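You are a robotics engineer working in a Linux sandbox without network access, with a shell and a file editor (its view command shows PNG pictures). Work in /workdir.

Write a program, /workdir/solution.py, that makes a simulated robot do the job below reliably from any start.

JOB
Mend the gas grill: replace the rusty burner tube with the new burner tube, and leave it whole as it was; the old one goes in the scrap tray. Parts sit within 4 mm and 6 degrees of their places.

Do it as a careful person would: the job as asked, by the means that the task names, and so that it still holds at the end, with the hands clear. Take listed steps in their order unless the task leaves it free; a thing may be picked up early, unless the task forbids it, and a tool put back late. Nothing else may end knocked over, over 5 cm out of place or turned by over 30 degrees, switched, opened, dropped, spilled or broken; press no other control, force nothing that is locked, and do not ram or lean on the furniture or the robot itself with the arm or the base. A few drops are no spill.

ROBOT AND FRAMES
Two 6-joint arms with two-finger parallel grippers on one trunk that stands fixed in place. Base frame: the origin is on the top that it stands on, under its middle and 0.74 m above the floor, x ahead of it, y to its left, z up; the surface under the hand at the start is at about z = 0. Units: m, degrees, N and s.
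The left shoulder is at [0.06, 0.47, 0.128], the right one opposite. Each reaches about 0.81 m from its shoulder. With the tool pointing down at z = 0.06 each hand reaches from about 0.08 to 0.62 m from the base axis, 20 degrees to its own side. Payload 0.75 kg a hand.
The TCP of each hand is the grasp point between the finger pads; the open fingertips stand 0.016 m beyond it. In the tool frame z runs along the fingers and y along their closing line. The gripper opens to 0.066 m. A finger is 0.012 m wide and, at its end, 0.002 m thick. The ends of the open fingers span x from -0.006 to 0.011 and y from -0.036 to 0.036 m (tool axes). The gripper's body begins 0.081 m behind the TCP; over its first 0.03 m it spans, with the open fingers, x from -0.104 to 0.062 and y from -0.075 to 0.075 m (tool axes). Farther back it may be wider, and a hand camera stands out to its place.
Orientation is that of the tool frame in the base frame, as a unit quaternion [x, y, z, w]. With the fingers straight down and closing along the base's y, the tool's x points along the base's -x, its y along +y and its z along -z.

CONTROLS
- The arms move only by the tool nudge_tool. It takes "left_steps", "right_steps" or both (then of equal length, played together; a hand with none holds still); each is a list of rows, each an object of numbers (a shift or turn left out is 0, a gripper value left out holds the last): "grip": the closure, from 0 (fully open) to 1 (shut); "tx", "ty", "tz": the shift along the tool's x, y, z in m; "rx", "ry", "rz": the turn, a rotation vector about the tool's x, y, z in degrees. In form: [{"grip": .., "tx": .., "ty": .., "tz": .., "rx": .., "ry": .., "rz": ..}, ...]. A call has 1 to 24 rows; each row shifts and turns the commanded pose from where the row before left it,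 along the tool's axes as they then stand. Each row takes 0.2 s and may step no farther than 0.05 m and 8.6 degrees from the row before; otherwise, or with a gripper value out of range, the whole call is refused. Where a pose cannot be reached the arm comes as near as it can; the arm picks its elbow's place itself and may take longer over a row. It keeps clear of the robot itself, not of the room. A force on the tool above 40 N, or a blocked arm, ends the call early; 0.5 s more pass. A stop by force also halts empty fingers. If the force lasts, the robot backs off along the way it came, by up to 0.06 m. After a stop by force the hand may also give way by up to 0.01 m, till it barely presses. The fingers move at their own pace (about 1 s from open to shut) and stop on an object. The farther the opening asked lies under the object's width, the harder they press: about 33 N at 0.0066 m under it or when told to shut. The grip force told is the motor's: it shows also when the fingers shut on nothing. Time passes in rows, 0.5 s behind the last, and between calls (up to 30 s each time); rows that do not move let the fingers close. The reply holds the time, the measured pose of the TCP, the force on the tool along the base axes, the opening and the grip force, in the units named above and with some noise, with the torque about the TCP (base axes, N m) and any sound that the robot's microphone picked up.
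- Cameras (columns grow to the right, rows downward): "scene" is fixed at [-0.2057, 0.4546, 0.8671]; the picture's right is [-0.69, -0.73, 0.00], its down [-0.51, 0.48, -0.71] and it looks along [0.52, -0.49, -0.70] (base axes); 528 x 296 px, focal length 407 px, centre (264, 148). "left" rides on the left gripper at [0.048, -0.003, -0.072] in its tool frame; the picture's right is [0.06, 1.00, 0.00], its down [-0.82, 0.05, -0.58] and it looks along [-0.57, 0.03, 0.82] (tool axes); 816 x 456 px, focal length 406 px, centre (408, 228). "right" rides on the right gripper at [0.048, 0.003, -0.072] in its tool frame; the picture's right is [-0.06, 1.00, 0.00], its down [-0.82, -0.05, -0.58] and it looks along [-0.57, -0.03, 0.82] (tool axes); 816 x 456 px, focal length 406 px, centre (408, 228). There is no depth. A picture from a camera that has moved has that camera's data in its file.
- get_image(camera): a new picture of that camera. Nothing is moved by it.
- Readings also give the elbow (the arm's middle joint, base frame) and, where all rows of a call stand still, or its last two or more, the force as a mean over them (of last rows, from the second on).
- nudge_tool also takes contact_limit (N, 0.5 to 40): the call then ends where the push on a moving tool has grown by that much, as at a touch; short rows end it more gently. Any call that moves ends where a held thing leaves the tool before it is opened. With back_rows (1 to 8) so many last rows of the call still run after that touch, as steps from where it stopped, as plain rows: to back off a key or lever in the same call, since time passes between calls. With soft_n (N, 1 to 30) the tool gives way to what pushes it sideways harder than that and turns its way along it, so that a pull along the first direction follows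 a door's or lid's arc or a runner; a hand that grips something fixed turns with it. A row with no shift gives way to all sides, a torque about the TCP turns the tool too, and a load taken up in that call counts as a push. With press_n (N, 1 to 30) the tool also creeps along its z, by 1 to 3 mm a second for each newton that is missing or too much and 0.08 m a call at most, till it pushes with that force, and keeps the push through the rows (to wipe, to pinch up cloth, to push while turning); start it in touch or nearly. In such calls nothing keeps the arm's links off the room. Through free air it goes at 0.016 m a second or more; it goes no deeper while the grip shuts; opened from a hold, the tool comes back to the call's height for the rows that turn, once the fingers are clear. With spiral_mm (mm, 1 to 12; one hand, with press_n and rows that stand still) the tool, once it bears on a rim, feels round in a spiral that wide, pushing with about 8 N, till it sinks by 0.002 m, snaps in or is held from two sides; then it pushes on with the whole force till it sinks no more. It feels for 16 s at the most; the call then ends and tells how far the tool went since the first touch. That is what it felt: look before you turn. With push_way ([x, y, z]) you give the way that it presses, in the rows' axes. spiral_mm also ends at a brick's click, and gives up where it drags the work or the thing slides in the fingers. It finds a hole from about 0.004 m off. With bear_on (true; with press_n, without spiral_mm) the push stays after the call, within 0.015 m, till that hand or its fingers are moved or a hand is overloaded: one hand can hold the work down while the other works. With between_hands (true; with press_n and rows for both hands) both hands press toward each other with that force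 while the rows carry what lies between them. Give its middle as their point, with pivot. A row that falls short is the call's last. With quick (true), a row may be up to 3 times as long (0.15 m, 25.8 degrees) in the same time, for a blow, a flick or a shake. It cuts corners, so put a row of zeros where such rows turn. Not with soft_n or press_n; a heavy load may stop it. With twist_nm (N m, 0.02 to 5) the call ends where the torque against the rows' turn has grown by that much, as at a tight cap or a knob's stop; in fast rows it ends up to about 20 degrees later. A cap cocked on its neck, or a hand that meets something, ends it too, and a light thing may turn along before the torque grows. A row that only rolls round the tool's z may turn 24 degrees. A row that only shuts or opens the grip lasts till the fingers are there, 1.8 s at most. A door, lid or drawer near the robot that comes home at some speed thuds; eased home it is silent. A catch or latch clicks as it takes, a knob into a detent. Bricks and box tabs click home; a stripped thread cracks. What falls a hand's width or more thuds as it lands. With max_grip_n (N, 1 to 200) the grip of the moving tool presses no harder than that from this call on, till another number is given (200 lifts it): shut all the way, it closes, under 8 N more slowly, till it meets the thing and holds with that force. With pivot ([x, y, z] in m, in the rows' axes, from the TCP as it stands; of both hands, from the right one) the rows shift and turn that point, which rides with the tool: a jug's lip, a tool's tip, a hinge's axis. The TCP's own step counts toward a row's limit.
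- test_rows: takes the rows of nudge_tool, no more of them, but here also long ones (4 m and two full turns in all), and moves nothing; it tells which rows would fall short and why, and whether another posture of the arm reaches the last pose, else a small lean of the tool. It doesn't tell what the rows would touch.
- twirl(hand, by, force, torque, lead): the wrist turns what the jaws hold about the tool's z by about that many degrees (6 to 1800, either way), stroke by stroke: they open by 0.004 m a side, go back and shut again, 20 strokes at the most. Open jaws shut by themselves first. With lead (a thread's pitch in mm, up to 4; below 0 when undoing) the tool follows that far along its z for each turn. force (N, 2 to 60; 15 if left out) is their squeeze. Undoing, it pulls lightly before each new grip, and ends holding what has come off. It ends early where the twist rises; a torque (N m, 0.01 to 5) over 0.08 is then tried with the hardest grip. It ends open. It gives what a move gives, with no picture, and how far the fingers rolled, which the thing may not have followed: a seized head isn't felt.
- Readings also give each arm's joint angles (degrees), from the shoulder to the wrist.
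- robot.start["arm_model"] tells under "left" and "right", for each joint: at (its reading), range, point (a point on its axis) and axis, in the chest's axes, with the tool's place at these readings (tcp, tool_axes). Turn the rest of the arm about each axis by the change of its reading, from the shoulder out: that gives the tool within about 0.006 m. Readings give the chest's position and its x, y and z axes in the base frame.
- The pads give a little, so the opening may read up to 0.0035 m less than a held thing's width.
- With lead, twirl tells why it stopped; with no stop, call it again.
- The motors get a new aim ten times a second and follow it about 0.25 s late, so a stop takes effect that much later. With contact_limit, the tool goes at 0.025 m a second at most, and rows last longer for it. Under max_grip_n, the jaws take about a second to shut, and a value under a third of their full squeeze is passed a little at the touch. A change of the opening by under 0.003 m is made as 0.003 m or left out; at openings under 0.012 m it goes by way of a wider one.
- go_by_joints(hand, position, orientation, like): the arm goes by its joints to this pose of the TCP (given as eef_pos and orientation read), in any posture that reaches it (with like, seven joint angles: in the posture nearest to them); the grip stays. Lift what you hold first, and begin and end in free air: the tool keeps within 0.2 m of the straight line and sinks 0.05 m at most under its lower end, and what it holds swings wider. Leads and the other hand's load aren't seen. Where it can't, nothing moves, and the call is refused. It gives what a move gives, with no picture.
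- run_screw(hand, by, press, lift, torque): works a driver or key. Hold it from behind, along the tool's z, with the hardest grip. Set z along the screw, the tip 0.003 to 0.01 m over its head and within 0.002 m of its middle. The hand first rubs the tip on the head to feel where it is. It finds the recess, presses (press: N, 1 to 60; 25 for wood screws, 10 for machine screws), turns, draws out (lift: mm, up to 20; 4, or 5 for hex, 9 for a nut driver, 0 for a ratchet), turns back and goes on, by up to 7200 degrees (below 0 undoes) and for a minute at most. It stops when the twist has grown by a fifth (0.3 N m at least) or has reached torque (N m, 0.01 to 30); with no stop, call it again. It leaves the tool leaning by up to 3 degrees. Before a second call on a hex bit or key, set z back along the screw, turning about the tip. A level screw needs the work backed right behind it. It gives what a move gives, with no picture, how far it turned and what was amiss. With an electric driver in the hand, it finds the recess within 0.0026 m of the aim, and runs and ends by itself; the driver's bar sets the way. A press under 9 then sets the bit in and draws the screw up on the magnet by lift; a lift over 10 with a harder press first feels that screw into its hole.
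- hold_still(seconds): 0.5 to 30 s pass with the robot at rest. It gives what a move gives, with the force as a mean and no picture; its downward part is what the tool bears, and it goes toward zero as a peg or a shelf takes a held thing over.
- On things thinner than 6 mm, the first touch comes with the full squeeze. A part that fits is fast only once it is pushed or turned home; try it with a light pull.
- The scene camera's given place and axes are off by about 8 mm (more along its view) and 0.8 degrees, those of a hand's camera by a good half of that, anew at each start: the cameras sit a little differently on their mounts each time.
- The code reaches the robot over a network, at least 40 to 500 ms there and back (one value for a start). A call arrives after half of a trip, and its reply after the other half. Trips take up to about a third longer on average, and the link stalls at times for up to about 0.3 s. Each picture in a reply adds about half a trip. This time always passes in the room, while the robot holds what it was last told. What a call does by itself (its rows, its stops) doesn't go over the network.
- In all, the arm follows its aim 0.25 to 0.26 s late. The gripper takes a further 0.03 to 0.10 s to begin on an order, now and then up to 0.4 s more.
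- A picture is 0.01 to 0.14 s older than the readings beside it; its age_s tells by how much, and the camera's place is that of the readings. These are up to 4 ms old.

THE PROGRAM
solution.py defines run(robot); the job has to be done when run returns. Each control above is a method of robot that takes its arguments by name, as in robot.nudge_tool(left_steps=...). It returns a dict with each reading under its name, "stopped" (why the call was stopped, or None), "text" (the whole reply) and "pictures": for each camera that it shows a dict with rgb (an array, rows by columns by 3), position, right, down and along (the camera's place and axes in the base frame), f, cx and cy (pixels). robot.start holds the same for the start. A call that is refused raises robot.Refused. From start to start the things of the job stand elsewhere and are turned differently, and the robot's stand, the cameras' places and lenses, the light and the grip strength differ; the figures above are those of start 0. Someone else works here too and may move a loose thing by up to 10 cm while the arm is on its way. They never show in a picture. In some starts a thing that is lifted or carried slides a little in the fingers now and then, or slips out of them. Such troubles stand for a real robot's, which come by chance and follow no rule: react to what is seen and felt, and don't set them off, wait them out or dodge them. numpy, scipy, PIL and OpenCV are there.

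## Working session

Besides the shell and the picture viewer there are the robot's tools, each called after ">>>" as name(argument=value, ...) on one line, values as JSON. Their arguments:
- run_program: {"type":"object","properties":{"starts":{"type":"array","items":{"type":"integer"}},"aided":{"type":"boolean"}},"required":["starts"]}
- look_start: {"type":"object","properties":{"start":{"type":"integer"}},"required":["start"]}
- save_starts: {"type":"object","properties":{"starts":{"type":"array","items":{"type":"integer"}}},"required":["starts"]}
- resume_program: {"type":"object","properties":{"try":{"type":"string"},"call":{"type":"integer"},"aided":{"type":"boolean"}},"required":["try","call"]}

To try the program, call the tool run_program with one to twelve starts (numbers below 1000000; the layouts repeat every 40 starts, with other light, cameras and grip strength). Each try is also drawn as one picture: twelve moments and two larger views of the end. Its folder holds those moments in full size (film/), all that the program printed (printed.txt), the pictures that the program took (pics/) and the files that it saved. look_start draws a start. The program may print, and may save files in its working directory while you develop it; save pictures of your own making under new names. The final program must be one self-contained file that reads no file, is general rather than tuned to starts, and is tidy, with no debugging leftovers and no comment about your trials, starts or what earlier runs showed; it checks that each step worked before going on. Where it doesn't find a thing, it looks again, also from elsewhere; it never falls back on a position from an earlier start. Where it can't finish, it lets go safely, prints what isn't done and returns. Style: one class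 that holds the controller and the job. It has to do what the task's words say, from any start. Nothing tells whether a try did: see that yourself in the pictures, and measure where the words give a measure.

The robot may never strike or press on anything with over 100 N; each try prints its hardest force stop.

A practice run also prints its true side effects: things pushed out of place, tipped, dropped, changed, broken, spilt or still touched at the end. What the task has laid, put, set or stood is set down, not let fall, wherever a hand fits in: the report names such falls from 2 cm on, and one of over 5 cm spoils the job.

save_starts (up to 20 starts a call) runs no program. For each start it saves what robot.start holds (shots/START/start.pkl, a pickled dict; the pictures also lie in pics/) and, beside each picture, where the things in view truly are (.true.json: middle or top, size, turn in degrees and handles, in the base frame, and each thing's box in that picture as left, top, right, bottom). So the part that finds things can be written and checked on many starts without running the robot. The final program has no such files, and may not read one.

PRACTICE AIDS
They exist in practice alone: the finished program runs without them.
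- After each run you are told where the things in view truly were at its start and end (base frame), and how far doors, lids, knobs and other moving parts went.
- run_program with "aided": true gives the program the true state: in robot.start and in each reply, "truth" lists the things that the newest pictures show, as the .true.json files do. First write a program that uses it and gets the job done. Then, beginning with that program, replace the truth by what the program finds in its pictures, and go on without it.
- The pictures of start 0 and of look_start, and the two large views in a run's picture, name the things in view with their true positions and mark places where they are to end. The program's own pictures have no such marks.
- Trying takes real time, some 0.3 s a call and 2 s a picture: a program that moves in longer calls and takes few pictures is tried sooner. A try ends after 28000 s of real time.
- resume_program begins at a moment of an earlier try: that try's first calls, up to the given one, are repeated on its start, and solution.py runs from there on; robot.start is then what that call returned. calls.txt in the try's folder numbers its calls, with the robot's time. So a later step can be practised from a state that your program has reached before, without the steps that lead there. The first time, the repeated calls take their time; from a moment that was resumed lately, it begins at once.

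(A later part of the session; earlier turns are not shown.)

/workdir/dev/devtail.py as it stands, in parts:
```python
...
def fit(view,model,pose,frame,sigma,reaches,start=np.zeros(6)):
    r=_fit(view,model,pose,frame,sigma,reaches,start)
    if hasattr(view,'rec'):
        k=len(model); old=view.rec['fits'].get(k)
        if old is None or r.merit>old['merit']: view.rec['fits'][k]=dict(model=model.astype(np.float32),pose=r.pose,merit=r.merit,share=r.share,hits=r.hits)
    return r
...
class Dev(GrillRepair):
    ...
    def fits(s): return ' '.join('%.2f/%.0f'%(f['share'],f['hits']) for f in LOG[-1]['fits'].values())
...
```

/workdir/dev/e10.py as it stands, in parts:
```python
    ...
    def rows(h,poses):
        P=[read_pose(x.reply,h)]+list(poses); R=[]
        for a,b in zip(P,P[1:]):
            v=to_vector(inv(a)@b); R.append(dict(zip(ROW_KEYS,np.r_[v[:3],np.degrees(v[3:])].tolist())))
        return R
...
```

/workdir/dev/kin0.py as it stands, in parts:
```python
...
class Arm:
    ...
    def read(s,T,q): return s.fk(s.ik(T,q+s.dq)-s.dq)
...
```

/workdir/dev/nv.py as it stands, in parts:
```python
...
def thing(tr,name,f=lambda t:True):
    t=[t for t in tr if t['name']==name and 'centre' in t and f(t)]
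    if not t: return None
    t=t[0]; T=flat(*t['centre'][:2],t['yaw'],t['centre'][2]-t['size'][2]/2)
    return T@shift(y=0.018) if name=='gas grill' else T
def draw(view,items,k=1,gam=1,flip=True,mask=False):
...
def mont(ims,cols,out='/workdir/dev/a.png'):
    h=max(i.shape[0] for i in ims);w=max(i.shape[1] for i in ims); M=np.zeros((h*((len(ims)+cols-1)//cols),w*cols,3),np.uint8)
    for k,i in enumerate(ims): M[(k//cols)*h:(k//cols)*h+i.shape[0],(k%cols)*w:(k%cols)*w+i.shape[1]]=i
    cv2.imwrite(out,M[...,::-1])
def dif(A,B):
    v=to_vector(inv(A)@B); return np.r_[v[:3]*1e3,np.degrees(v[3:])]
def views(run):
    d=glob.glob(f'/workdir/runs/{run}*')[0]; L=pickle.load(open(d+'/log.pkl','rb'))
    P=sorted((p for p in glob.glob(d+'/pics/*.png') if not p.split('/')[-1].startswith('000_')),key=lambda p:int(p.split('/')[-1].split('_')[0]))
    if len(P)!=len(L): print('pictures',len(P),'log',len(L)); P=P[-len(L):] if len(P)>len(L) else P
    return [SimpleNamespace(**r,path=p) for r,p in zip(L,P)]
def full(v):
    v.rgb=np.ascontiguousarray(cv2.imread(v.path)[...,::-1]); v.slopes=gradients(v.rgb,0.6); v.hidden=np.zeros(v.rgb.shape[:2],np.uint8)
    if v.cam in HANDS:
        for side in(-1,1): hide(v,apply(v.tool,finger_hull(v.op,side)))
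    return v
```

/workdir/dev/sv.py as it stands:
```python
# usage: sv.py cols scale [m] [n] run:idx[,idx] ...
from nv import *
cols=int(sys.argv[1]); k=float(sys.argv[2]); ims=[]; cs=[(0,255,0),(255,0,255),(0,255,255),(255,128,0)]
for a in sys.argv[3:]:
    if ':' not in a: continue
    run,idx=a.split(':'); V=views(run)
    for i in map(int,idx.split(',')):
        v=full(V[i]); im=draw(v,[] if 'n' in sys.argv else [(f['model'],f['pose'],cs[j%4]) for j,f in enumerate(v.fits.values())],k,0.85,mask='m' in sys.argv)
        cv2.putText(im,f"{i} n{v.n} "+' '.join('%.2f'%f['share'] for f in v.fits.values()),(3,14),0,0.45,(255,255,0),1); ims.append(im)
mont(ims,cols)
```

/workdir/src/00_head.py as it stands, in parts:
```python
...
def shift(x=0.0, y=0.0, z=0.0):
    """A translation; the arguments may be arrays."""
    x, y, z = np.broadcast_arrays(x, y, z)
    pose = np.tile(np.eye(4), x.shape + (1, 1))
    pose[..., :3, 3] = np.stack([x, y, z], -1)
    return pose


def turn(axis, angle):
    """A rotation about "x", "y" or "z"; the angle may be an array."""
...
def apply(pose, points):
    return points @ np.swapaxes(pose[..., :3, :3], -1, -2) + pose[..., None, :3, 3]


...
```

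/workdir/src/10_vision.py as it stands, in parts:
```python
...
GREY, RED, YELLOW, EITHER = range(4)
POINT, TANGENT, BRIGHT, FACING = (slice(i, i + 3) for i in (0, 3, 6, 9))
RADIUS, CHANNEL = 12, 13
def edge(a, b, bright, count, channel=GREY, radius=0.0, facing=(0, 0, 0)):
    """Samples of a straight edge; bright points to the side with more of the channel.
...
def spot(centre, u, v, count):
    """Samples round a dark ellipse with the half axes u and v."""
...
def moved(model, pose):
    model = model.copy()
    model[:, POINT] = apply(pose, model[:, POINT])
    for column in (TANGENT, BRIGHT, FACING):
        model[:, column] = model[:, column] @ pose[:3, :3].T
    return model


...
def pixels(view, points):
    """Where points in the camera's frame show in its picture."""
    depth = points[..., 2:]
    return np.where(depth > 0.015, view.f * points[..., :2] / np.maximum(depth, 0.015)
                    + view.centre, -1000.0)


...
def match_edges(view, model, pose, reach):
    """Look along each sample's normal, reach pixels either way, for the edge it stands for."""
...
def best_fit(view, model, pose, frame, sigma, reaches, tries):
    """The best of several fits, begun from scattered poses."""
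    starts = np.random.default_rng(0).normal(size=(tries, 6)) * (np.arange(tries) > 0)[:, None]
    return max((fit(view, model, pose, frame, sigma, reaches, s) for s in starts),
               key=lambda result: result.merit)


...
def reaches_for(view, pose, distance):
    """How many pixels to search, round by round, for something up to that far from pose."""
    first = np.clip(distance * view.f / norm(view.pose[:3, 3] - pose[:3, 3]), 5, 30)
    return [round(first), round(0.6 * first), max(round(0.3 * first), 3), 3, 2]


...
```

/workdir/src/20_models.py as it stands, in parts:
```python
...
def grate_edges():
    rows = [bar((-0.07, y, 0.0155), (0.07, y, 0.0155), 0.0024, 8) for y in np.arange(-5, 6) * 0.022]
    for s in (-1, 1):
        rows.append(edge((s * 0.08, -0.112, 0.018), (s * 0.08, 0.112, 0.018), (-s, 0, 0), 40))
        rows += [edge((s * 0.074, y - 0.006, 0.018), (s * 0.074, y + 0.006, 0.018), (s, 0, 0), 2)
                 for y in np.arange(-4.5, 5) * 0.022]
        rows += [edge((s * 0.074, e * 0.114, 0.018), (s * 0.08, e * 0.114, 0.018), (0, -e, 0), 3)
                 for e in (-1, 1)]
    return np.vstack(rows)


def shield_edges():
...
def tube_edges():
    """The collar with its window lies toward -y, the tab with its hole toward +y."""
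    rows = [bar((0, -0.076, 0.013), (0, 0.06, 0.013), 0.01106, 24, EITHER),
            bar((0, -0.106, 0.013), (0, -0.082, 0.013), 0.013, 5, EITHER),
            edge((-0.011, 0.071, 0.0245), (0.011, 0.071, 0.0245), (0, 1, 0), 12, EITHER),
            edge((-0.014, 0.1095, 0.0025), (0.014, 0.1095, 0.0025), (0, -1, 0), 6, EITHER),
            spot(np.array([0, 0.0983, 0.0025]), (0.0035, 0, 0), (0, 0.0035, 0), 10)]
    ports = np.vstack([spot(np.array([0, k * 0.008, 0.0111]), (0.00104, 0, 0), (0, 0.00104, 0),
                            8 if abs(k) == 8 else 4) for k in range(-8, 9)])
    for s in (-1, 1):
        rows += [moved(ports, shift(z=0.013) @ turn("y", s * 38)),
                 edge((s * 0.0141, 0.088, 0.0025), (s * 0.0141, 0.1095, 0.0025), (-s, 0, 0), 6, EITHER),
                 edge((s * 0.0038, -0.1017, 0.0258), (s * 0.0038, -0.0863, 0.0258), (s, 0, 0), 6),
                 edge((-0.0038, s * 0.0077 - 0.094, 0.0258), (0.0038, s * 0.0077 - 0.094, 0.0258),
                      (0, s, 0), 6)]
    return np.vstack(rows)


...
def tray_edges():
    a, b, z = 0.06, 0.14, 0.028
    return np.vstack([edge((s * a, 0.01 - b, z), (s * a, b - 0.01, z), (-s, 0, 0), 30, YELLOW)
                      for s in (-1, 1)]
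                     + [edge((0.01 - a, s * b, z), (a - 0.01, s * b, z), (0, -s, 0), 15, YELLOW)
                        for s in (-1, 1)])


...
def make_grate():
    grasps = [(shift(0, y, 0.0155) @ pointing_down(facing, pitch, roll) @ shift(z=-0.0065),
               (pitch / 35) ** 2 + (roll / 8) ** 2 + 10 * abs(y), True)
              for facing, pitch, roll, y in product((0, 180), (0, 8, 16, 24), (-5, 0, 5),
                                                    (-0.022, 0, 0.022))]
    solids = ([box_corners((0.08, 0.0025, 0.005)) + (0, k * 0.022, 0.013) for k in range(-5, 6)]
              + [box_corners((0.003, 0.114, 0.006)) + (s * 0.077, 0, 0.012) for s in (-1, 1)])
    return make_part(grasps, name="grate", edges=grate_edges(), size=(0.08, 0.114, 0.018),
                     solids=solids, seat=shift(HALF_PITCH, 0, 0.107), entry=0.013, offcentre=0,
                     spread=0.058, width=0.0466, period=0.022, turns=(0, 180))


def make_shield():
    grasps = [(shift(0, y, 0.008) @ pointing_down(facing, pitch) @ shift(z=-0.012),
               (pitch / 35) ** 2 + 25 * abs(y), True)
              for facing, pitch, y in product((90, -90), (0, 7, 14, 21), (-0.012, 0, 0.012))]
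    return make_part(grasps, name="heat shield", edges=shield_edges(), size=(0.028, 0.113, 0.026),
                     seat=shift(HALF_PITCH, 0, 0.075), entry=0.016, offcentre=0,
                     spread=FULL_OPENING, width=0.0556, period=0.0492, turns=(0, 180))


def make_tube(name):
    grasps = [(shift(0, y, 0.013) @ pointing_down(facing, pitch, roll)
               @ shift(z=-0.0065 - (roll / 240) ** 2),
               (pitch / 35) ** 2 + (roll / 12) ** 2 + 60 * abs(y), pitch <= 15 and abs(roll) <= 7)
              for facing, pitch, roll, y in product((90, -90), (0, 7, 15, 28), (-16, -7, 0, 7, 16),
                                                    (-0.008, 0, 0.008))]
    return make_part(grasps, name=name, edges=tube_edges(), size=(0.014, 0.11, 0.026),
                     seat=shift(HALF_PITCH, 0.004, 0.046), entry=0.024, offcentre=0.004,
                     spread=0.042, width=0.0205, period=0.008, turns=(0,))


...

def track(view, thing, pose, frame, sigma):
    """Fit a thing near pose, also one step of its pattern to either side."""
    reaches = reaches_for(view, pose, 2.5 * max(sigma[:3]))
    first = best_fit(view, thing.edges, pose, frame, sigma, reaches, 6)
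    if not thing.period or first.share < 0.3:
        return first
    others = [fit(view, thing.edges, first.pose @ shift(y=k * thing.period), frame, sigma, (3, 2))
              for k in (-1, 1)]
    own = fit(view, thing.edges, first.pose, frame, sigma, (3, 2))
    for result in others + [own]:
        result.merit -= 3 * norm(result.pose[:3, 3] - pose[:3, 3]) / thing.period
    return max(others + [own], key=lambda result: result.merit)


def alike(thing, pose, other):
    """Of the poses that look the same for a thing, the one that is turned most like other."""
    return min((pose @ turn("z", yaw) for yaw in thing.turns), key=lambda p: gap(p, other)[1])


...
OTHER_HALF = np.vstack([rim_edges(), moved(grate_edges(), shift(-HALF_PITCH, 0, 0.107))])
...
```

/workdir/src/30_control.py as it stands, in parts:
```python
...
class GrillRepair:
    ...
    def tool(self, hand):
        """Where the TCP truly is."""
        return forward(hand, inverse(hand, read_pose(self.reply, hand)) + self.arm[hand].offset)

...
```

View /workdir/dev/a.png

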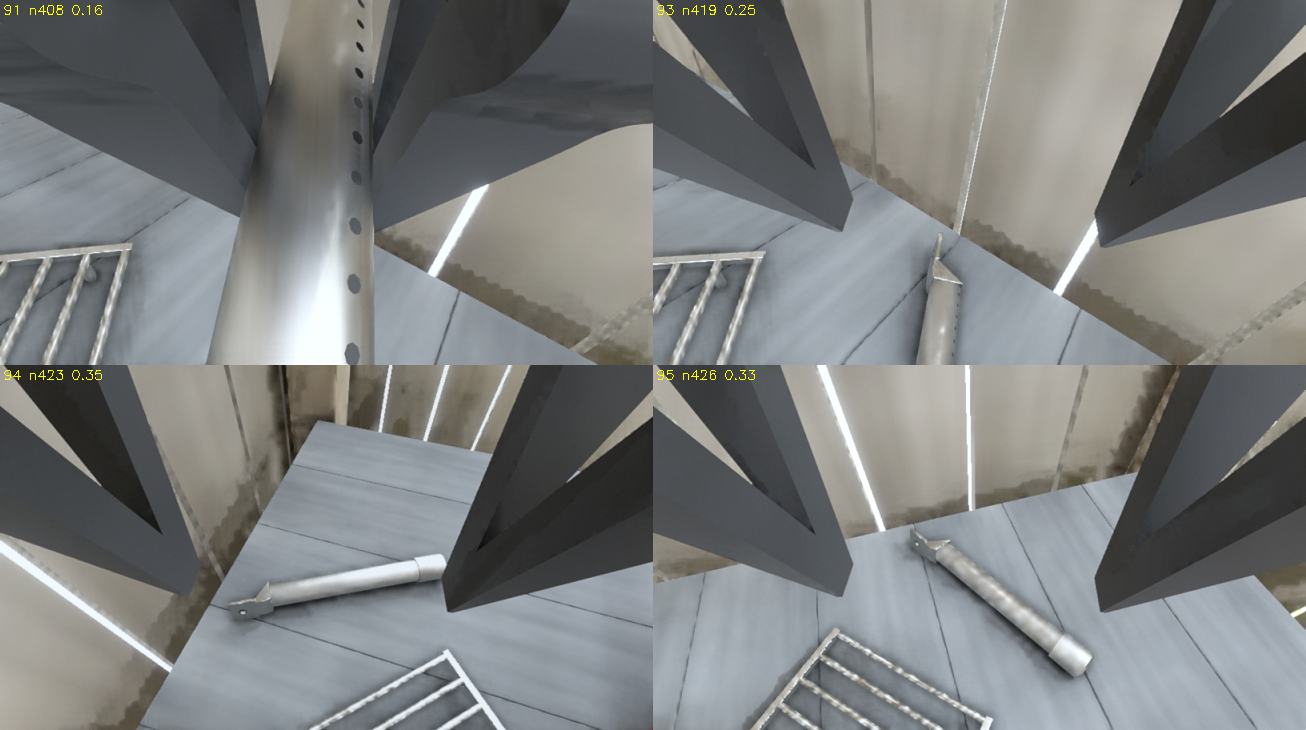

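```bash
cd /workdir && cut -c1-220 runs/017_start3/printed.txt | grep -v "lies_at" | awk '/PLAN new/{f=1} f' | sed -n 9,48p; cd dev; python sv.py 2 0.9 017_start3:71,72,73,74,80,81,88,89
```

```text
[291 v71]  grill_stays True 0.95/153 0.77/24 [-0.6  0.3 -1.2  0.1  0.1  0.1]
[294 v71]   settle 3 [-0.2  0.2  1.4] 0.17
[296 v72]  in hand 0.92/149 op 0.0207 slide [-0.1 -0.  -0.   0.   0.2  0. ] at [-1.1  0.4 31.3 -0.2  0.3  0.2] F [-0.2  0.5 -0.3] TRUE err [-4.4 -0.8  0.6] yaw 0 tilt 0
[298 v72]   settle 2 [-0.6 -0.3 -0.1] 0.26
[299 v72]   touch miss [-0.5  0.4  4.4] F [-0.9 -1.1 10.2]
[300 v73]  in hand 0.87/142 op 0.0207 slide [-0.1  0.2  0.1  0.4  0.3 -0. ] at [-0.7  0.9  0.   0.3  0.7  0.2] F [-0.9 -1.1 10.2] TRUE err [-4.  -0.2  0.4] yaw 0 tilt 1
[300 v73] fit_in True
[302 v73]   touch miss [ 0.4 -0.3  0.5] F [-2.  -3.3 -1.3]
[306 v74] recognise new tube True 0.77/133 (0.247 -0.017 0.046 yaw -89 tilt 0.5) [-0.1  0.   0.2 -0.2 -0.5  0.1] TRUE err [-4.9  0.   0.6] yaw 0 tilt 0
[306 v74] PLAN heat shield seat -> seat right 1.1 (+90 p0 r0 y12) (0.242 -0.018 0.075 yaw -89 tilt 0.3)
[310 v75] recognise heat shield True 0.88/94 (0.393 -0.565 0.001 yaw 30 tilt 1.2) [-0.5 -0.2 -0.2  0.  -0.2 -0.1] TRUE err [-1.6  0.1  0.5] yaw -1 tilt 0
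[315 v76]   settle 2 [-0.  -0.9 -0.7] 0.17
[317 v76]   settle 2 [0.  0.4 1. ] 0.35
[319 v77]  in hand 0.88/104 op 0.0557 slide [-0.1  1.  -0.2  0.2  0.5 -0.2] at (0.393 -0.565 -0.001 yaw 30 tilt 0.4) F [ 2.6 -1.   0. ] TRUE err [-1.   0.  -0.5] yaw -1 tilt 0
[322 v77]   settle 1 [-0.6  0.9 -1. ] 0.34
[323 v78]  in hand 0.68/80 op 0.0557 slide [ 0.1  0.  -0.2 -0.1 -0.1  0. ] at (0.393 -0.564 0.145 yaw 31 tilt 0.7) F [-1.8  1.  -1.9] TRUE err [-2.   0.7 -0.4] yaw -0 tilt 0
[327 v79]  in hand 0.89/106 op 0.0557 slide [-0.1 -0.1  0.4 -0.1  0.1  0. ] at [ 3.2  1.8 61.   0.5 -1.8  0.6] F [-1.8 -5.5 -3.6] TRUE err [-4.4 -0.7  0.2] yaw 0 tilt 2
[327 v79]  grill_stays True 0.89/106 0.86/22 [-0.7 -0.9 -1.2 -0.1  0.2  0. ]
[333 v79]   settle 6 [-0.4 -0.2  1.8] 0.19
[335 v80]  in hand 0.86/102 op 0.0557 slide [-0.   0.1 -0.1  0.2 -0.1  0. ] at [-0.2  1.1 33.6  0.3  0.1  0.1] F [-0.5  0.9 -0.7] TRUE err [-5.   0.   0.8] yaw -0 tilt 0
[339 v80]   settle 4 [-0.2  0.4  0.8] 0.16
[340 v80]   touch miss [-0.2  2.2  4.2] F [ 0.6  1.5 11.2]
[341 v81]  in hand 0.88/104 op 0.0557 slide [ 0.   0.  -0.  -0.1 -0.1 -0. ] at [-2.1 -0.1 -0.3 -0.1  0.2  0.2] F [ 0.6  1.5 11.2] TRUE err [-4.1 -0.2 -0.1] yaw 0 tilt 0
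[341 v81] fit_in True
[343 v81]   touch miss [1.5 0.1 1.8] F [-2.7 -3.2 -2.7]
[347 v82] recognise heat shield True 0.88/107 (0.243 -0.016 0.076 yaw -89 tilt 0.2) [ 0.3  0.7  1.2 -0.2  0.  -0.1] TRUE err [-5.3 -0.4  1.1] yaw -0 tilt 0
[347 v82] PLAN grate seat -> seat left 2.1 (-0 p16 r0 y0) (0.240 -0.016 0.108 yaw -89 tilt 0.3)
[352 v83] recognise grate True 0.86/115 (0.410 0.383 -0.000 yaw 45 tilt 0.8) [ 0.2 -0.1 -0.1  0.1 -0.   0.1] TRUE err [-2.8 -1.7 -0.5] yaw 0 tilt 0
[357 v84]   settle 2 [ 0.8 -0.3  0.5] 0.24
[360 v84]   settle 3 [-0.3  0.7 -0. ] 0.28
[362 v85]  in hand 0.56/50 op 0.0484 slide [ 0.  0.  0. -0. -0. -0.] at (0.410 0.382 -0.001 yaw 45 tilt 0.2) F [ 0.8 -1.6  5.7] TRUE err [-2.2 -2.6 -0.7] yaw 0 tilt 0
[365 v85]   settle 1 [-1.4 -1.   1.6] 0.28
[366 v86]  in hand 0.49/46 op 0.0484 slide [ 0.  0.  0. -0. -0. -0.] at (0.409 0.382 0.148 yaw 45 tilt 0.2) F [ 1.9  0.1 -4.3] TRUE err [-2.2 -3.  -0.2] yaw 0 tilt 0
[370 v87]  in hand 0.77/70 op 0.0484 slide [-0.3  1.1 -0.2 -0.   0.1 -0.1] at [-2.6  2.  32.2  1.2  1.6  0.3] F [-2.5  4.5 -5.5] TRUE err [-6.4 -0.7  1.1] yaw 0 tilt 2
[370 v87]  grill_stays True 0.77/70 0.78/16 [ 0.5 -1.8 -1.2 -0.2  0.  -0.1]
[376 v87]   settle 6 [ 0.1 -0.6  0.2] 0.21
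[378 v88]  in hand 0.79/71 op 0.0484 slide [-0.3 -0.  -0.   0.  -0.1  0.1] at [-0.3 -1.1 32.9  0.2 -0.2 -0.3] F [-0.2  0.2 -2.2] TRUE err [-6.3  0.3  0.8] yaw -0 tilt 0
[384 v88]   settle 6 [-0.2  0.4  0.5] 0.16
[385 v88]   touch miss [ 0.5 -1.7  6.5] F [-0.5 -0.9  0.6]
[386 v89]  in hand 0.76/68 op 0.0484 slide [-0.7 -0.5 -0.5 -1.5  0.9  0.3] at [ 0.6 -1.9  2.5 -1.1  0.1  0. ] F [-0.5 -0.9  0.6] TRUE err [-6.9  0.1  1.5] yaw -0 tilt 1
```

View /workdir/dev/a.png

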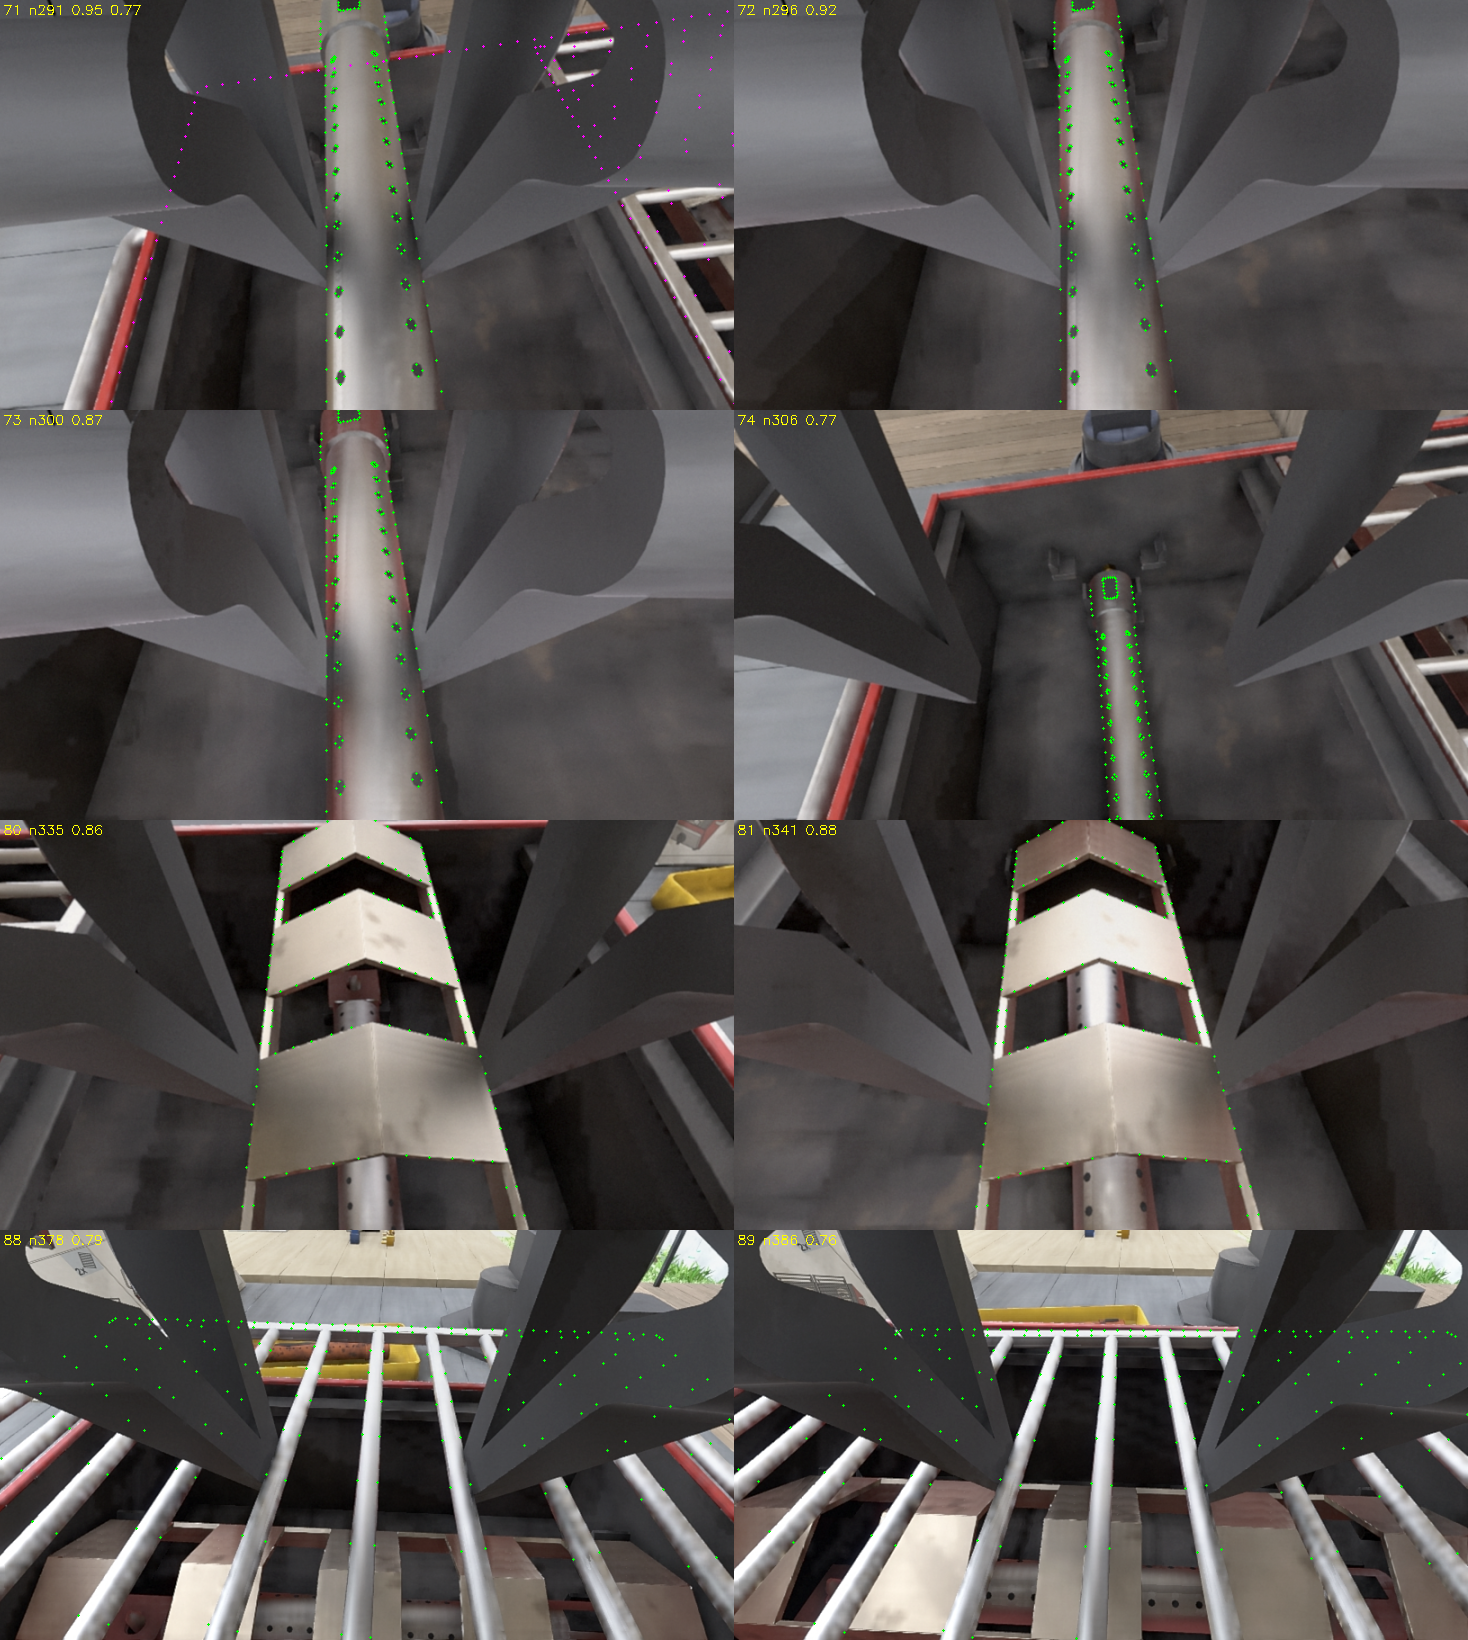

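```bash
cd /workdir && python - <<'E'
p='src/20_models.py'; s=open(p).read()
s=s.replace('''            edge((-0.011, 0.071, 0.0245), (0.011, 0.071, 0.0245), (0, 1, 0), 12, EITHER),
            edge((-0.014, 0.1095, 0.0025), (0.014, 0.1095, 0.0025), (0, -1, 0), 6, EITHER),
            spot(np.array([0, 0.0983, 0.0025]), (0.0035, 0, 0), (0, 0.0035, 0), 10)]
''','''            edge((-0.011, 0.071, 0.0245), (0.011, 0.071, 0.0245), (0, 1, 0), 20, EITHER),
            edge((-0.014, 0.1095, 0.0025), (0.014, 0.1095, 0.0025), (0, -1, 0), 8, EITHER),
            spot(np.array([0, 0.0983, 0.0025]), (0.0035, 0, 0), (0, 0.0035, 0), 10)]
    rows[-2][:, FACING], rows[-1][:, FACING] = (0, 0.21, 0.98), (0, 0.37, 0.93)
''')
a=s.index('def track'); b=s.index('def alike')
s=s[:a]+'''def track(view, thing, pose, frame, sigma, trusted=False):
    """Fit a thing near pose, also one step of its pattern to either side.

    A trusted pose is not given up for such a step as long as it suits the picture.
    """
    if trusted:
        first = best_fit(view, thing.edges, pose, frame, sigma, reaches_for(view, pose, 0.002), 4)
        if first.share > 0.6 and abs((inv(pose) @ first.pose)[1, 3]) < 0.0025:
            return first
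    first = best_fit(view, thing.edges, pose, frame, sigma, reaches_for(view, pose, 2.5 * max(sigma[:3])), 6)
    if not thing.period or first.share < 0.3:
        return first
    results = [fit(view, thing.edges, first.pose @ shift(y=k * thing.period), frame, sigma, (3, 2))
               for k in (-1, 0, 1)]
    return max(results, key=lambda r: r.merit - 3 * norm(r.pose[:3, 3] - pose[:3, 3]) / thing.period)


def track_in_hand(view, part):
    """Fit a held part; it may have slid, swung or rolled between the pads."""
    pose, pads = view.tool @ part.held, view.tool @ shift(z=0.007)
    sigma = (0.0015, 0.001, 0.0015, 2, 1.5, 1)
    result = track(view, part, pose, pads, sigma, trusted=True)
    if result.share > 0.6:
        return result
    axis = shift(z=part.size[2] / 2)
    starts = [pads @ shift(x, 0, z) @ turn("y", swing) @ inv(pads) @ pose @ axis @ turn("y", roll) @ inv(axis)
              for x, z, swing, roll in product((0,) if part.rolls[1:] else (-0.008, 0, 0.008), (0, 0.004),
                                               (-30, -20, -12, -6, 0, 6, 12, 20, 30), part.rolls)]
    sigma = (0.003, 0.001, 0.002, 6 if part.rolls[1:] else 2, 4, 1)
    results = [fit(view, part.edges[::2], start, pads, sigma, (20, 12, 6, 3)) for start in starts]
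    results = [track(view, part, r.pose, pads, sigma) for r in sorted(results, key=lambda r: -r.merit)[:3]]
    return max(results, key=lambda r: r.merit)


'''+s[b:]
s=s.replace("period=0.022, turns=(0, 180))","period=0.022, turns=(0, 180), rolls=(0,))").replace("period=0.0492, turns=(0, 180))","period=0.0492, turns=(0, 180), rolls=(0,))").replace("period=0.008, turns=(0,))","period=0.008, turns=(0,), rolls=range(-45, 46, 15))")
open(p,'w').write(s)
E
cat > dev/t9.py <<'E'
from nv import *
ims=[]
def test(run,i0,idx,part,either=False):
    V=views(run); v0=V[i0]; f=max((f for k,f in v0.fits.items() if k!=len(OTHER_HALF)),key=lambda f:f['merit']); part.held=inv(v0.tool)@f['pose']
    if either: part.edges[:,CHANNEL]=EITHER
    for i in idx:
        v=full(V[i]); t=time.time(); r=track_in_hand(v,part); t=time.time()-t
        al=[fit(v,part.edges,r.pose@shift(y=k*part.period),v.tool@shift(z=0.007),(0.0015,0.001,0.0015,2,1.5,1),(3,2)).merit for k in(-1,0,1)]
        print(run,i,'%.2f/%.0f'%(r.share,r.hits),dif(part.held,inv(v.tool)@r.pose),'%.1fs'%t,np.array(al))
        ims.append(draw(v,[(part.edges,r.pose,(0,255,0))],0.6))
        if r.share>0.6: part.held=inv(v.tool)@r.pose
test('017_start13',74,[75,76,77,78,79,83,87,91],make_tube('n'))
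test('017_start13',33,[33,34,35,36],make_tube('n'))
test('017_start3',34,[34,35,36,37,38],make_tube('n'))
test('017_start3',69,[70,71,72,73],make_tube('n'))
for e in (False,True):
    test('016',21,[20,21,22,23],make_grate(),e)
    test('017_start3',87,[85,86,87,88,89],make_grate(),e)
mont(ims[:12],3)
E
cd dev && python t9.py
```

```text
017_start13 75 0.72/95 [-0.02 -0.04  0.02 -0.    0.07 -0.05] 0.1s [59.11 55.33 55.34]
017_start13 76 0.70/65 [ -1.4   -4.37  -1.9  -13.34   8.38  -2.89] 1.6s [28.82 35.61 20.63]
017_start13 77 0.34/40 [  1.28   0.96   0.68   9.82 -13.72   3.35] 1.4s [-5.75  4.14 -1.58]
017_start13 78 0.28/16 [  0.65  -1.82  -5.96 -18.62   0.71  -3.67] 1.7s [-1.82 -0.29 -0.25]
017_start13 79 0.42/51 [-7.65 -0.7   4.43 12.49 28.63  6.6 ] 1.9s [ 7.73 15.66 -2.84]
017_start13 83 0.34/24 [-1.99  0.42  1.36 -7.68  0.34 -1.59] 1.6s [-0.35  1.52  2.66]
017_start13 87 0.42/18 [ -6.59  -1.87  -0.   -14.09  41.66 -14.2 ] 1.5s [2.53 4.39 3.48]
017_start13 91 0.19/11 [ -0.06  -1.28  -4.35 -10.41  12.05  -6.52] 1.3s [-7.13 -6.74 -6.61]
017_start13 33 0.74/107 [-0.05  0.32 -0.17  0.39  0.24 -0.03] 0.1s [65.76 68.81 60.58]
017_start13 34 0.78/111 [ 0.02 -0.24  0.13 -0.15 -0.13 -0.09] 0.1s [63.94 65.91 60.45]
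017_start13 35 0.71/101 [-0.18  0.52 -0.34  0.54  0.62 -0.05] 0.1s [70.02 71.17 63.93]
017_start13 36 0.64/92 [ 0.01  0.37 -0.13  0.52  0.01 -0.08] 0.1s [71.61 55.73 60.27]
017_start3 34 0.80/136 [ 0.01 -0.08  0.07 -0.01 -0.08 -0.01] 0.1s [82.56 83.12 77.96]
017_start3 35 0.77/129 [ 0.17 -0.06  0.07 -0.1  -0.54  0.04] 0.1s [76.61 78.66 82.78]
017_start3 36 0.83/141 [-0.04  0.53 -0.41  0.34  0.22  0.02] 0.1s [84.46 90.16 81.47]
017_start3 37 0.80/136 [ 0.1   0.13 -0.11  0.14 -0.32 -0.01] 0.1s [84.39 85.04 80.92]
017_start3 38 0.78/132 [-0.02 -0.04  0.08  0.03  0.03 -0.01] 0.1s [80.73 81.45 89.07]
017_start3 70 0.92/148 [ 0.13 -0.12 -0.17 -0.07 -0.31 -0.03] 0.1s [78.24 99.7  83.24]
017_start3 71 0.95/153 [-0.1   0.09  0.11  0.14  0.31 -0.02] 0.1s [ 90.47 104.15  90.9 ]
017_start3 72 0.92/149 [-0.04  0.02  0.02  0.04  0.12  0.  ] 0.1s [ 89.23 100.38  88.27]
017_start3 73 0.87/142 [-0.09  0.18  0.09  0.34  0.35  0.  ] 0.1s [78.95 93.02 84.55]
016 20 0.79/76 [-0.33 -0.08 -0.09 -0.23  0.22 -0.1 ] 0.1s [46.57 46.71 46.84]
016 21 0.76/73 [ 0.45  0.08  0.07  0.19 -0.2   0.09] 0.1s [43.11 43.55 43.18]
016 22 0.43/42 [ 1.43 -0.09 -0.41 -0.55  0.41 -0.17] 1.2s [12.52 12.56 13.52]
016 23 0.52/44 [-7.46 -0.08  0.14  0.11 -0.95  0.24] 1.0s [19.26 19.07 18.03]
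017_start3 85 0.55/45 [-3.58 -0.09 -0.08  0.05  0.18 -0.05] 0.6s [19.18 20.43 18.49]
017_start3 86 0.46/42 [ 1.46  0.02  0.09 -0.18  0.59 -0.24] 0.8s [14.66 14.63 14.19]
017_start3 87 0.77/69 [-0.05  0.   -0.   -0.01 -0.02 -0.01] 0.1s [42.33 42.6  42.61]
017_start3 88 0.79/71 [-0.33 -0.02 -0.03  0.03 -0.1   0.04] 0.1s [43.34 44.34 44.17]
017_start3 89 0.76/67 [-0.37 -0.51  0.09 -1.43  0.98  0.33] 0.1s [39.91 40.95 40.7 ]
016 20 0.83/78 [-0.55 -0.14 -0.03 -0.44  0.17 -0.08] 0.0s [46.89 47.16 47.24]
016 21 0.83/79 [ 0.18  0.09 -0.06  0.25 -0.34  0.04] 0.1s [49.74 49.95 49.99]
016 22 0.79/75 [-0.15  0.02 -0.18  0.01 -0.08 -0.05] 0.1s [47.06 45.69 49.18]
016 23 0.84/81 [ 0.37 -0.04  0.03  0.1   0.16 -0.01] 0.1s [52.07 51.75 51.95]
017_start3 85 0.83/71 [-0.77 -0.06 -0.09  0.04 -0.14  0.  ] 0.0s [44.17 46.02 47.43]
017_start3 86 0.88/76 [-0.19  0.02  0.   -0.02 -0.19  0.13] 0.0s [46.17 48.4  48.06]
017_start3 87 0.82/69 [-0.47 -0.05  0.18 -0.09 -0.09 -0.13] 0.0s [41.83 43.86 44.5 ]
017_start3 88 0.84/70 [-0.42  0.   -0.    0.03 -0.06 -0.03] 0.0s [42.56 44.88 44.52]
017_start3 89 0.80/67 [-0.19 -0.41  0.05 -1.5   0.93  0.26] 0.0s [40.96 42.24 42.31]
```

```bash
cd /workdir/dev && cat > t10.py <<'E'
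from nv import *
ims=[]
for run,i,dy in (('017_start13',75,0),('017_start13',73,0),('017_start13',33,0.008),('017_start13',36,0.008),('017_start3',35,0),('017_start3',37,0),('017_start3',38,-0.008),('017_start3',46,0),('017_start13',32,0)):
    v=full(views(run)[i]); f=max((f for k,f in v.fits.items() if k>300),key=lambda f:f['merit']); p=make_tube('n')
    r=fit(v,p.edges,f['pose']@shift(y=dy),v.tool@shift(z=0.007),(0.0015,0.001,0.0015,2,1.5,1),(3,2))
    k=5; im=draw(v,[(p.edges,r.pose,(0,255,0))],k,0.8,flip=False)
    c=(pixels(v,apply(inv(v.pose)@r.pose,np.array([[0,0.062,0.022]])))[0]*k).astype(int)
    im=cv2.copyMakeBorder(im,300,300,300,300,cv2.BORDER_CONSTANT)[c[1]+100:c[1]+500,c[0]+50:c[0]+550][::-1,::-1]
    ims.append(np.ascontiguousarray(im))
mont(ims,3)
E
python t10.py
```

```text
Traceback (most recent call last):
  File "/workdir/dev/t10.py", line 4, in <module>
    v=full(views(run)[i]); f=max((f for k,f in v.fits.items() if k>300),key=lambda f:f['merit']); p=make_tube('n')
                             ~~~^^^^^^^^^^^^^^^^^^^^^^^^^^^^^^^^^^^^^^^^^^^^^^^^^^^^^^^^^^^^^^^^
ValueError: max() iterable argument is empty
```

```bash
cd /workdir/dev && sed -i 's/if k>300/if k!=len(OTHER_HALF) and k!=len(tray_edges())/' t10.py && python t10.py && python -c "
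from nv import *
print(len(tube_edges()),len(OTHER_HALF),len(grate_edges()),len(shield_edges()),len(tray_edges()))"
```

```text
284 448 308 208 90
```

View /workdir/dev/a.png

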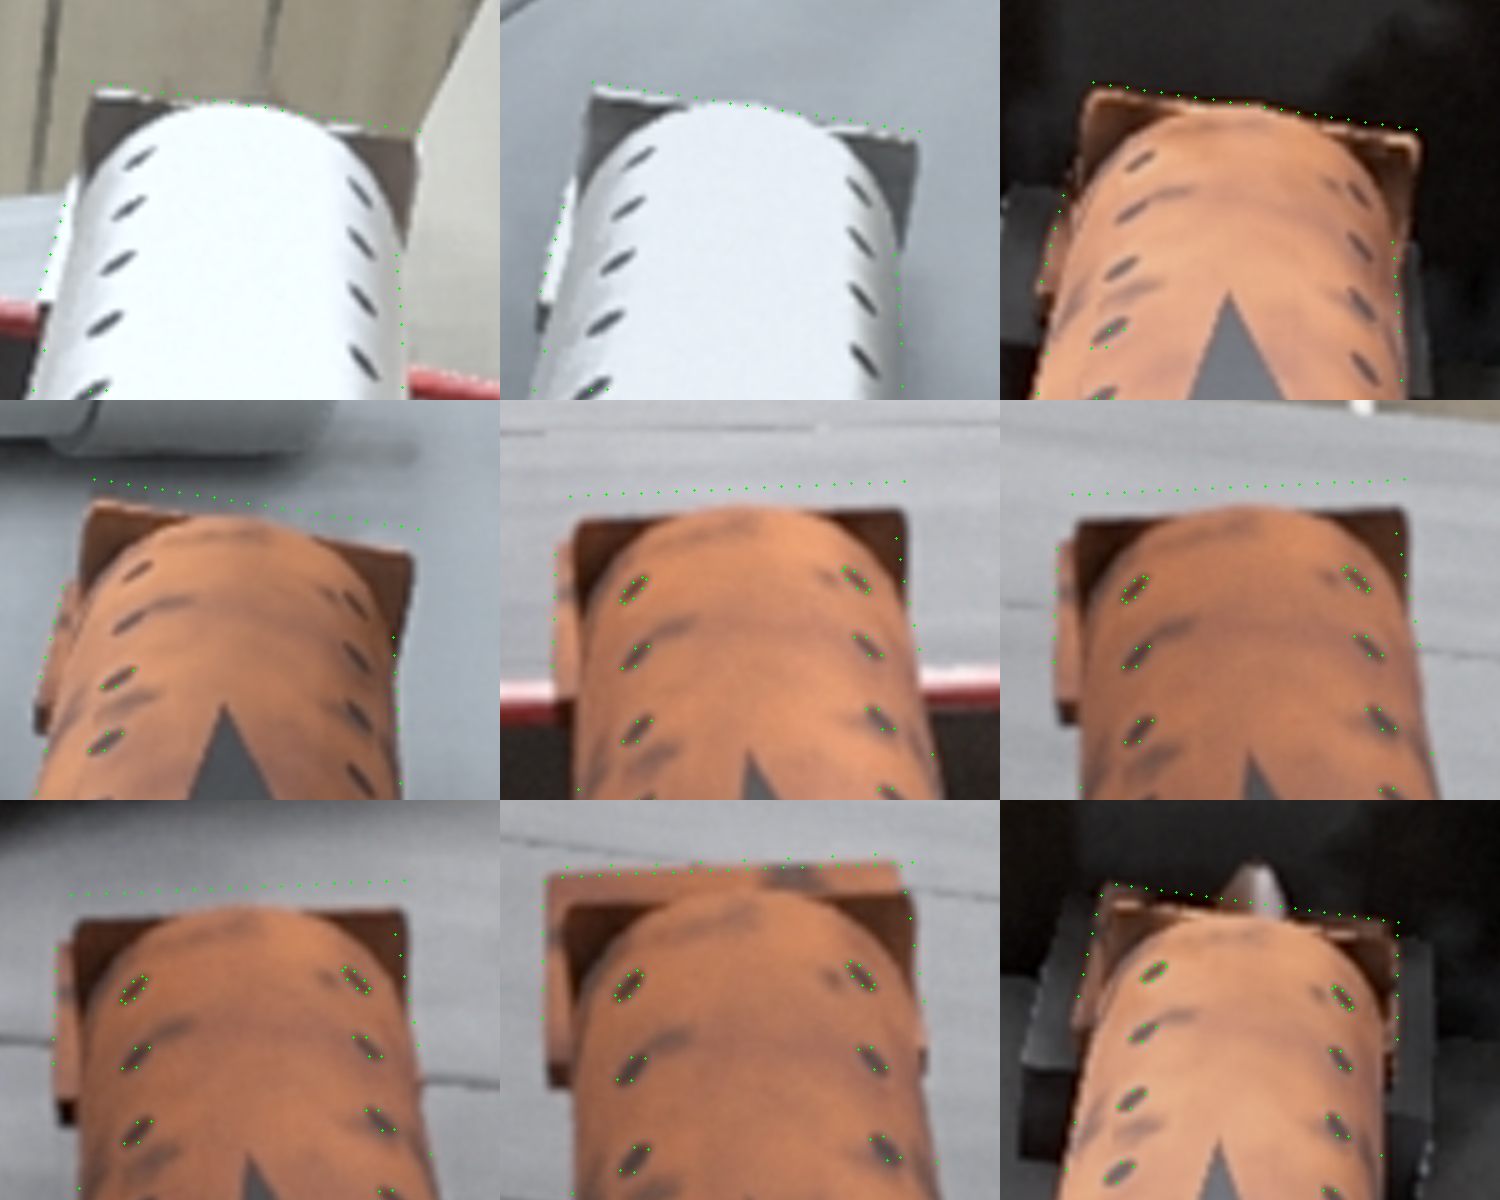

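```bash
cd /workdir/dev && cat > t11.py <<'E'
from nv import *
D=[]
for run,i,dy in (('017_start13',75,0),('017_start13',73,0),('017_start13',74,0),('017_start13',36,0.008),('017_start13',35,0.008),('017_start3',35,0),('017_start3',37,0),('017_start3',38,-0.008),('017_start3',34,0),('017_start3',44,0),('017_start3',47,0),('017_start13',33,0.008),('017_start13',34,0.008)):
    v=full(views(run)[i]); f=max((f for k,f in v.fits.items() if k not in(448,90)),key=lambda f:f['merit']); p=make_tube('n')
    E=p.edges[np.abs(p.edges[:,1]-0.071)>1e-4]
    r=fit(v,E,f['pose']@shift(y=dy),v.tool@shift(z=0.007),(0.0015,0.001,0.0015,2,1.5,1),(3,2))
    M=np.vstack([edge((s*0.006,0.0695,0.0238),(s*0.0105,0.0695,0.0238),(0,1,0),5,EITHER) for s in(-1,1)])
    found,n,good,sh=match_edges(v,M,r.pose,3)
    cam=(inv(r.pose)@v.pose)[:3,3]
    ray=np.c_[(found-v.centre)/v.f,np.ones(len(found))]@(inv(r.pose)@v.pose)[:3,:3].T
    y=cam[1]+ray[:,1]*(0.0238-cam[2])/ray[:,2]
    print(run,i,'elev %.1f'%np.degrees(np.arctan2(cam[2]-0.0238,0.07-cam[1])),'y at z=.0238',y[good]*1e3)
E
python t11.py
```

```text
017_start13 75 elev 18.2 y at z=.0238 [69.   69.16 69.   68.64 68.56 68.96 69.04 69.24 69.55]
017_start13 73 elev 18.1 y at z=.0238 [68.74 68.8  68.77 68.58 68.9  68.78 68.99 68.74 68.84 69.15]
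017_start13 74 elev 17.3 y at z=.0238 []
017_start13 36 elev 19.4 y at z=.0238 [68.56 68.54 68.4  70.56 70.5  68.56 68.49 68.32 68.41 68.87]
017_start13 35 elev 19.4 y at z=.0238 [68.57 68.52 68.39 68.52 69.04 68.59 68.47 68.43 68.43 68.96]
017_start3 35 elev 25.5 y at z=.0238 [68.83 68.87 68.96 68.95 69.34 68.73 68.68 68.66 68.63 69.05]
017_start3 37 elev 25.9 y at z=.0238 [68.79 68.73 68.67 68.79 69.27 68.37 68.43 68.53 68.49 68.95]
017_start3 38 elev 25.9 y at z=.0238 [68.72 68.86 68.91 68.99 69.35 68.57 68.63 68.53 68.51 68.86]
017_start3 34 elev 25.6 y at z=.0238 [70.56 69.71 69.59 69.43 69.27 70.42 70.13 70.   70.03 69.67]
017_start3 44 elev 30.9 y at z=.0238 [69.34 69.22 69.36 69.51 69.66 69.3  69.25 69.19 69.17 69.36]
017_start3 47 elev 30.9 y at z=.0238 [69.16 69.08 69.16 69.14 69.26 69.23 69.12 69.1  69.16 69.33]
017_start13 33 elev 19.3 y at z=.0238 [70.46 70.46 70.76 70.63 70.38 70.24 70.1  70.46 70.29 70.4 ]
017_start13 34 elev 19.2 y at z=.0238 [69.14 69.23 69.12 69.28 69.62 68.87 68.79 68.81 68.78]
```

```bash
cd /workdir && python - <<'E'
p='src/20_models.py'; s=open(p).read()
s=s.replace("edge((-0.011, 0.071, 0.0245), (0.011, 0.071, 0.0245), (0, 1, 0), 20, EITHER)","edge((-0.011, 0.0693, 0.0238), (0.011, 0.0693, 0.0238), (0, 1, 0), 20, EITHER)")
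s=s.replace('''    for s in (-1, 1):
        rows += [moved(ports''','''    ports[:, FACING] *= 1.6
    for s in (-1, 1):
        rows += [moved(ports''')
s=s.replace('''    pose, pads = view.tool @ part.held, view.tool @ shift(z=0.007)
''','''    pose, pads = view.tool @ part.held, view.tool @ shift(z=0.007)
    edges = part.edges.copy()
    edges[~edges[:, FACING].any(1), CHANNEL] = EITHER
    part = SimpleNamespace(**{**vars(part), "edges": edges})
''')
open(p,'w').write(s)
E
cd dev && sed -i "s/^for e in (False,True):/for e in (False,):/" t9.py && sed -i "s/^mont/test('017_start3',77,[77,78,79,80,81],make_shield())\nmont/" t9.py && python t9.py
```

```text
017_start13 75 0.73/134 [-0.    0.06  0.02  0.12  0.06 -0.06] 0.1s [93.83 79.03 72.99]
017_start13 76 0.71/91 [ -1.86 -11.47   0.04 -12.46   7.7   -2.03] 2.1s [42.72 51.99 51.31]
017_start13 77 0.30/20 [  2.19  -4.23   2.12 -14.58 -14.08  -1.05] 1.9s [-1.51 -0.08 -0.78]
017_start13 78 0.29/16 [  2.03  -4.13   0.02 -20.68 -11.76  -0.11] 2.0s [ 1.23 -0.24 -3.26]
017_start13 79 0.36/41 [-6.01  3.2   0.3  16.92 31.11 10.07] 2.1s [ -9.7    9.84 -12.66]
017_start13 83 0.39/45 [-5.93  3.84 -0.98 12.37 28.76  5.69] 2.0s [-3.45 10.75 -0.58]
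017_start13 87 0.32/16 [ -0.65  -1.75  -3.92 -20.68   1.89  -3.84] 1.4s [ 0.94  0.27 -2.55]
017_start13 91 0.12/9 [-0.25 -0.8  -3.73 -9.66 11.51 -6.43] 1.2s [-14.02 -12.79 -15.91]
017_start13 33 0.80/133 [-0.03  0.04 -0.04  0.04  0.11  0.01] 0.1s [75.65 82.   93.  ]
017_start13 34 0.78/131 [-0.   -0.06  0.05  0.09 -0.04 -0.11] 0.1s [74.35 79.61 91.58]
017_start13 35 0.80/134 [-0.21  0.3  -0.24  0.25  0.71 -0.09] 0.0s [76.1  83.87 98.46]
017_start13 36 0.81/135 [ 0.05 -0.09  0.07 -0.03 -0.17 -0.09] 0.1s [77.78 85.18 99.76]
017_start3 34 0.87/147 [ 0.06  0.09 -0.06  0.16 -0.18  0.  ] 0.0s [82.23 96.18 76.13]
017_start3 35 0.86/145 [ 0.12 -0.21  0.18 -0.27 -0.44  0.03] 0.1s [75.38 94.71 73.73]
017_start3 36 0.90/153 [-0.05  0.49 -0.38  0.3   0.25  0.02] 0.1s [ 84.02 101.58  83.94]
017_start3 37 0.89/151 [ 0.11  0.1  -0.08  0.1  -0.34 -0.01] 0.1s [84.08 99.28 81.25]
017_start3 38 0.88/149 [-0.01 -0.02  0.06  0.05  0.02 -0.01] 0.0s [79.42 98.61 79.56]
017_start3 70 0.92/149 [ 0.13 -0.13 -0.17 -0.08 -0.3  -0.03] 0.1s [78.28 99.7  83.23]
017_start3 71 0.94/153 [-0.12  0.09  0.12  0.14  0.35 -0.02] 0.1s [ 90.48 104.15  90.89]
017_start3 72 0.92/149 [-0.05 -0.   -0.01  0.02  0.13  0.02] 0.1s [ 89.19 100.36  88.29]
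017_start3 73 0.87/143 [-0.07  0.19  0.1   0.35  0.32  0.  ] 0.1s [78.99 93.04 84.6 ]
016 20 0.83/78 [-0.55 -0.14 -0.03 -0.44  0.17 -0.08] 0.1s [45.01 45.34 45.38]
016 21 0.83/79 [ 0.18  0.09 -0.06  0.25 -0.34  0.04] 0.1s [41.43 41.11 41.12]
016 22 0.79/75 [-0.15  0.02 -0.18  0.01 -0.08 -0.05] 0.1s [ 9.9   9.56 10.42]
016 23 0.84/81 [ 0.37 -0.04  0.03  0.1   0.16 -0.01] 0.0s [12.1  13.16 13.1 ]
017_start3 85 0.83/71 [-0.77 -0.06 -0.09  0.04 -0.14  0.  ] 0.1s [20.37 19.47 19.35]
017_start3 86 0.88/76 [-0.19  0.02  0.   -0.02 -0.19  0.13] 0.1s [15.09 12.7  13.92]
017_start3 87 0.82/69 [-0.47 -0.05  0.18 -0.09 -0.09 -0.13] 0.1s [41.05 40.88 41.91]
017_start3 88 0.84/70 [-0.42  0.   -0.    0.03 -0.06 -0.03] 0.1s [41.24 41.05 41.1 ]
017_start3 89 0.80/67 [-0.19 -0.41  0.05 -1.5   0.93  0.26] 0.1s [40.67 41.05 41.03]
017_start3 77 0.94/111 [-0.   -0.01  0.   -0.01 -0.13  0.  ] 0.0s [47.51 68.73 65.13]
017_start3 78 0.88/104 [ 0.1   0.06 -0.23  0.03  0.08  0.04] 0.0s [33.34 44.86 40.96]
017_start3 79 0.89/105 [-0.06 -0.08  0.41 -0.13  0.08 -0.03] 0.0s [46.19 70.21 66.61]
017_start3 80 0.85/101 [-0.03  0.05 -0.04  0.18 -0.09  0.01] 0.0s [46.46 66.32 62.72]
017_start3 81 0.89/105 [ 0.    0.08 -0.04 -0.08 -0.14 -0.04] 0.0s [46.72 68.92 66.23]
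```

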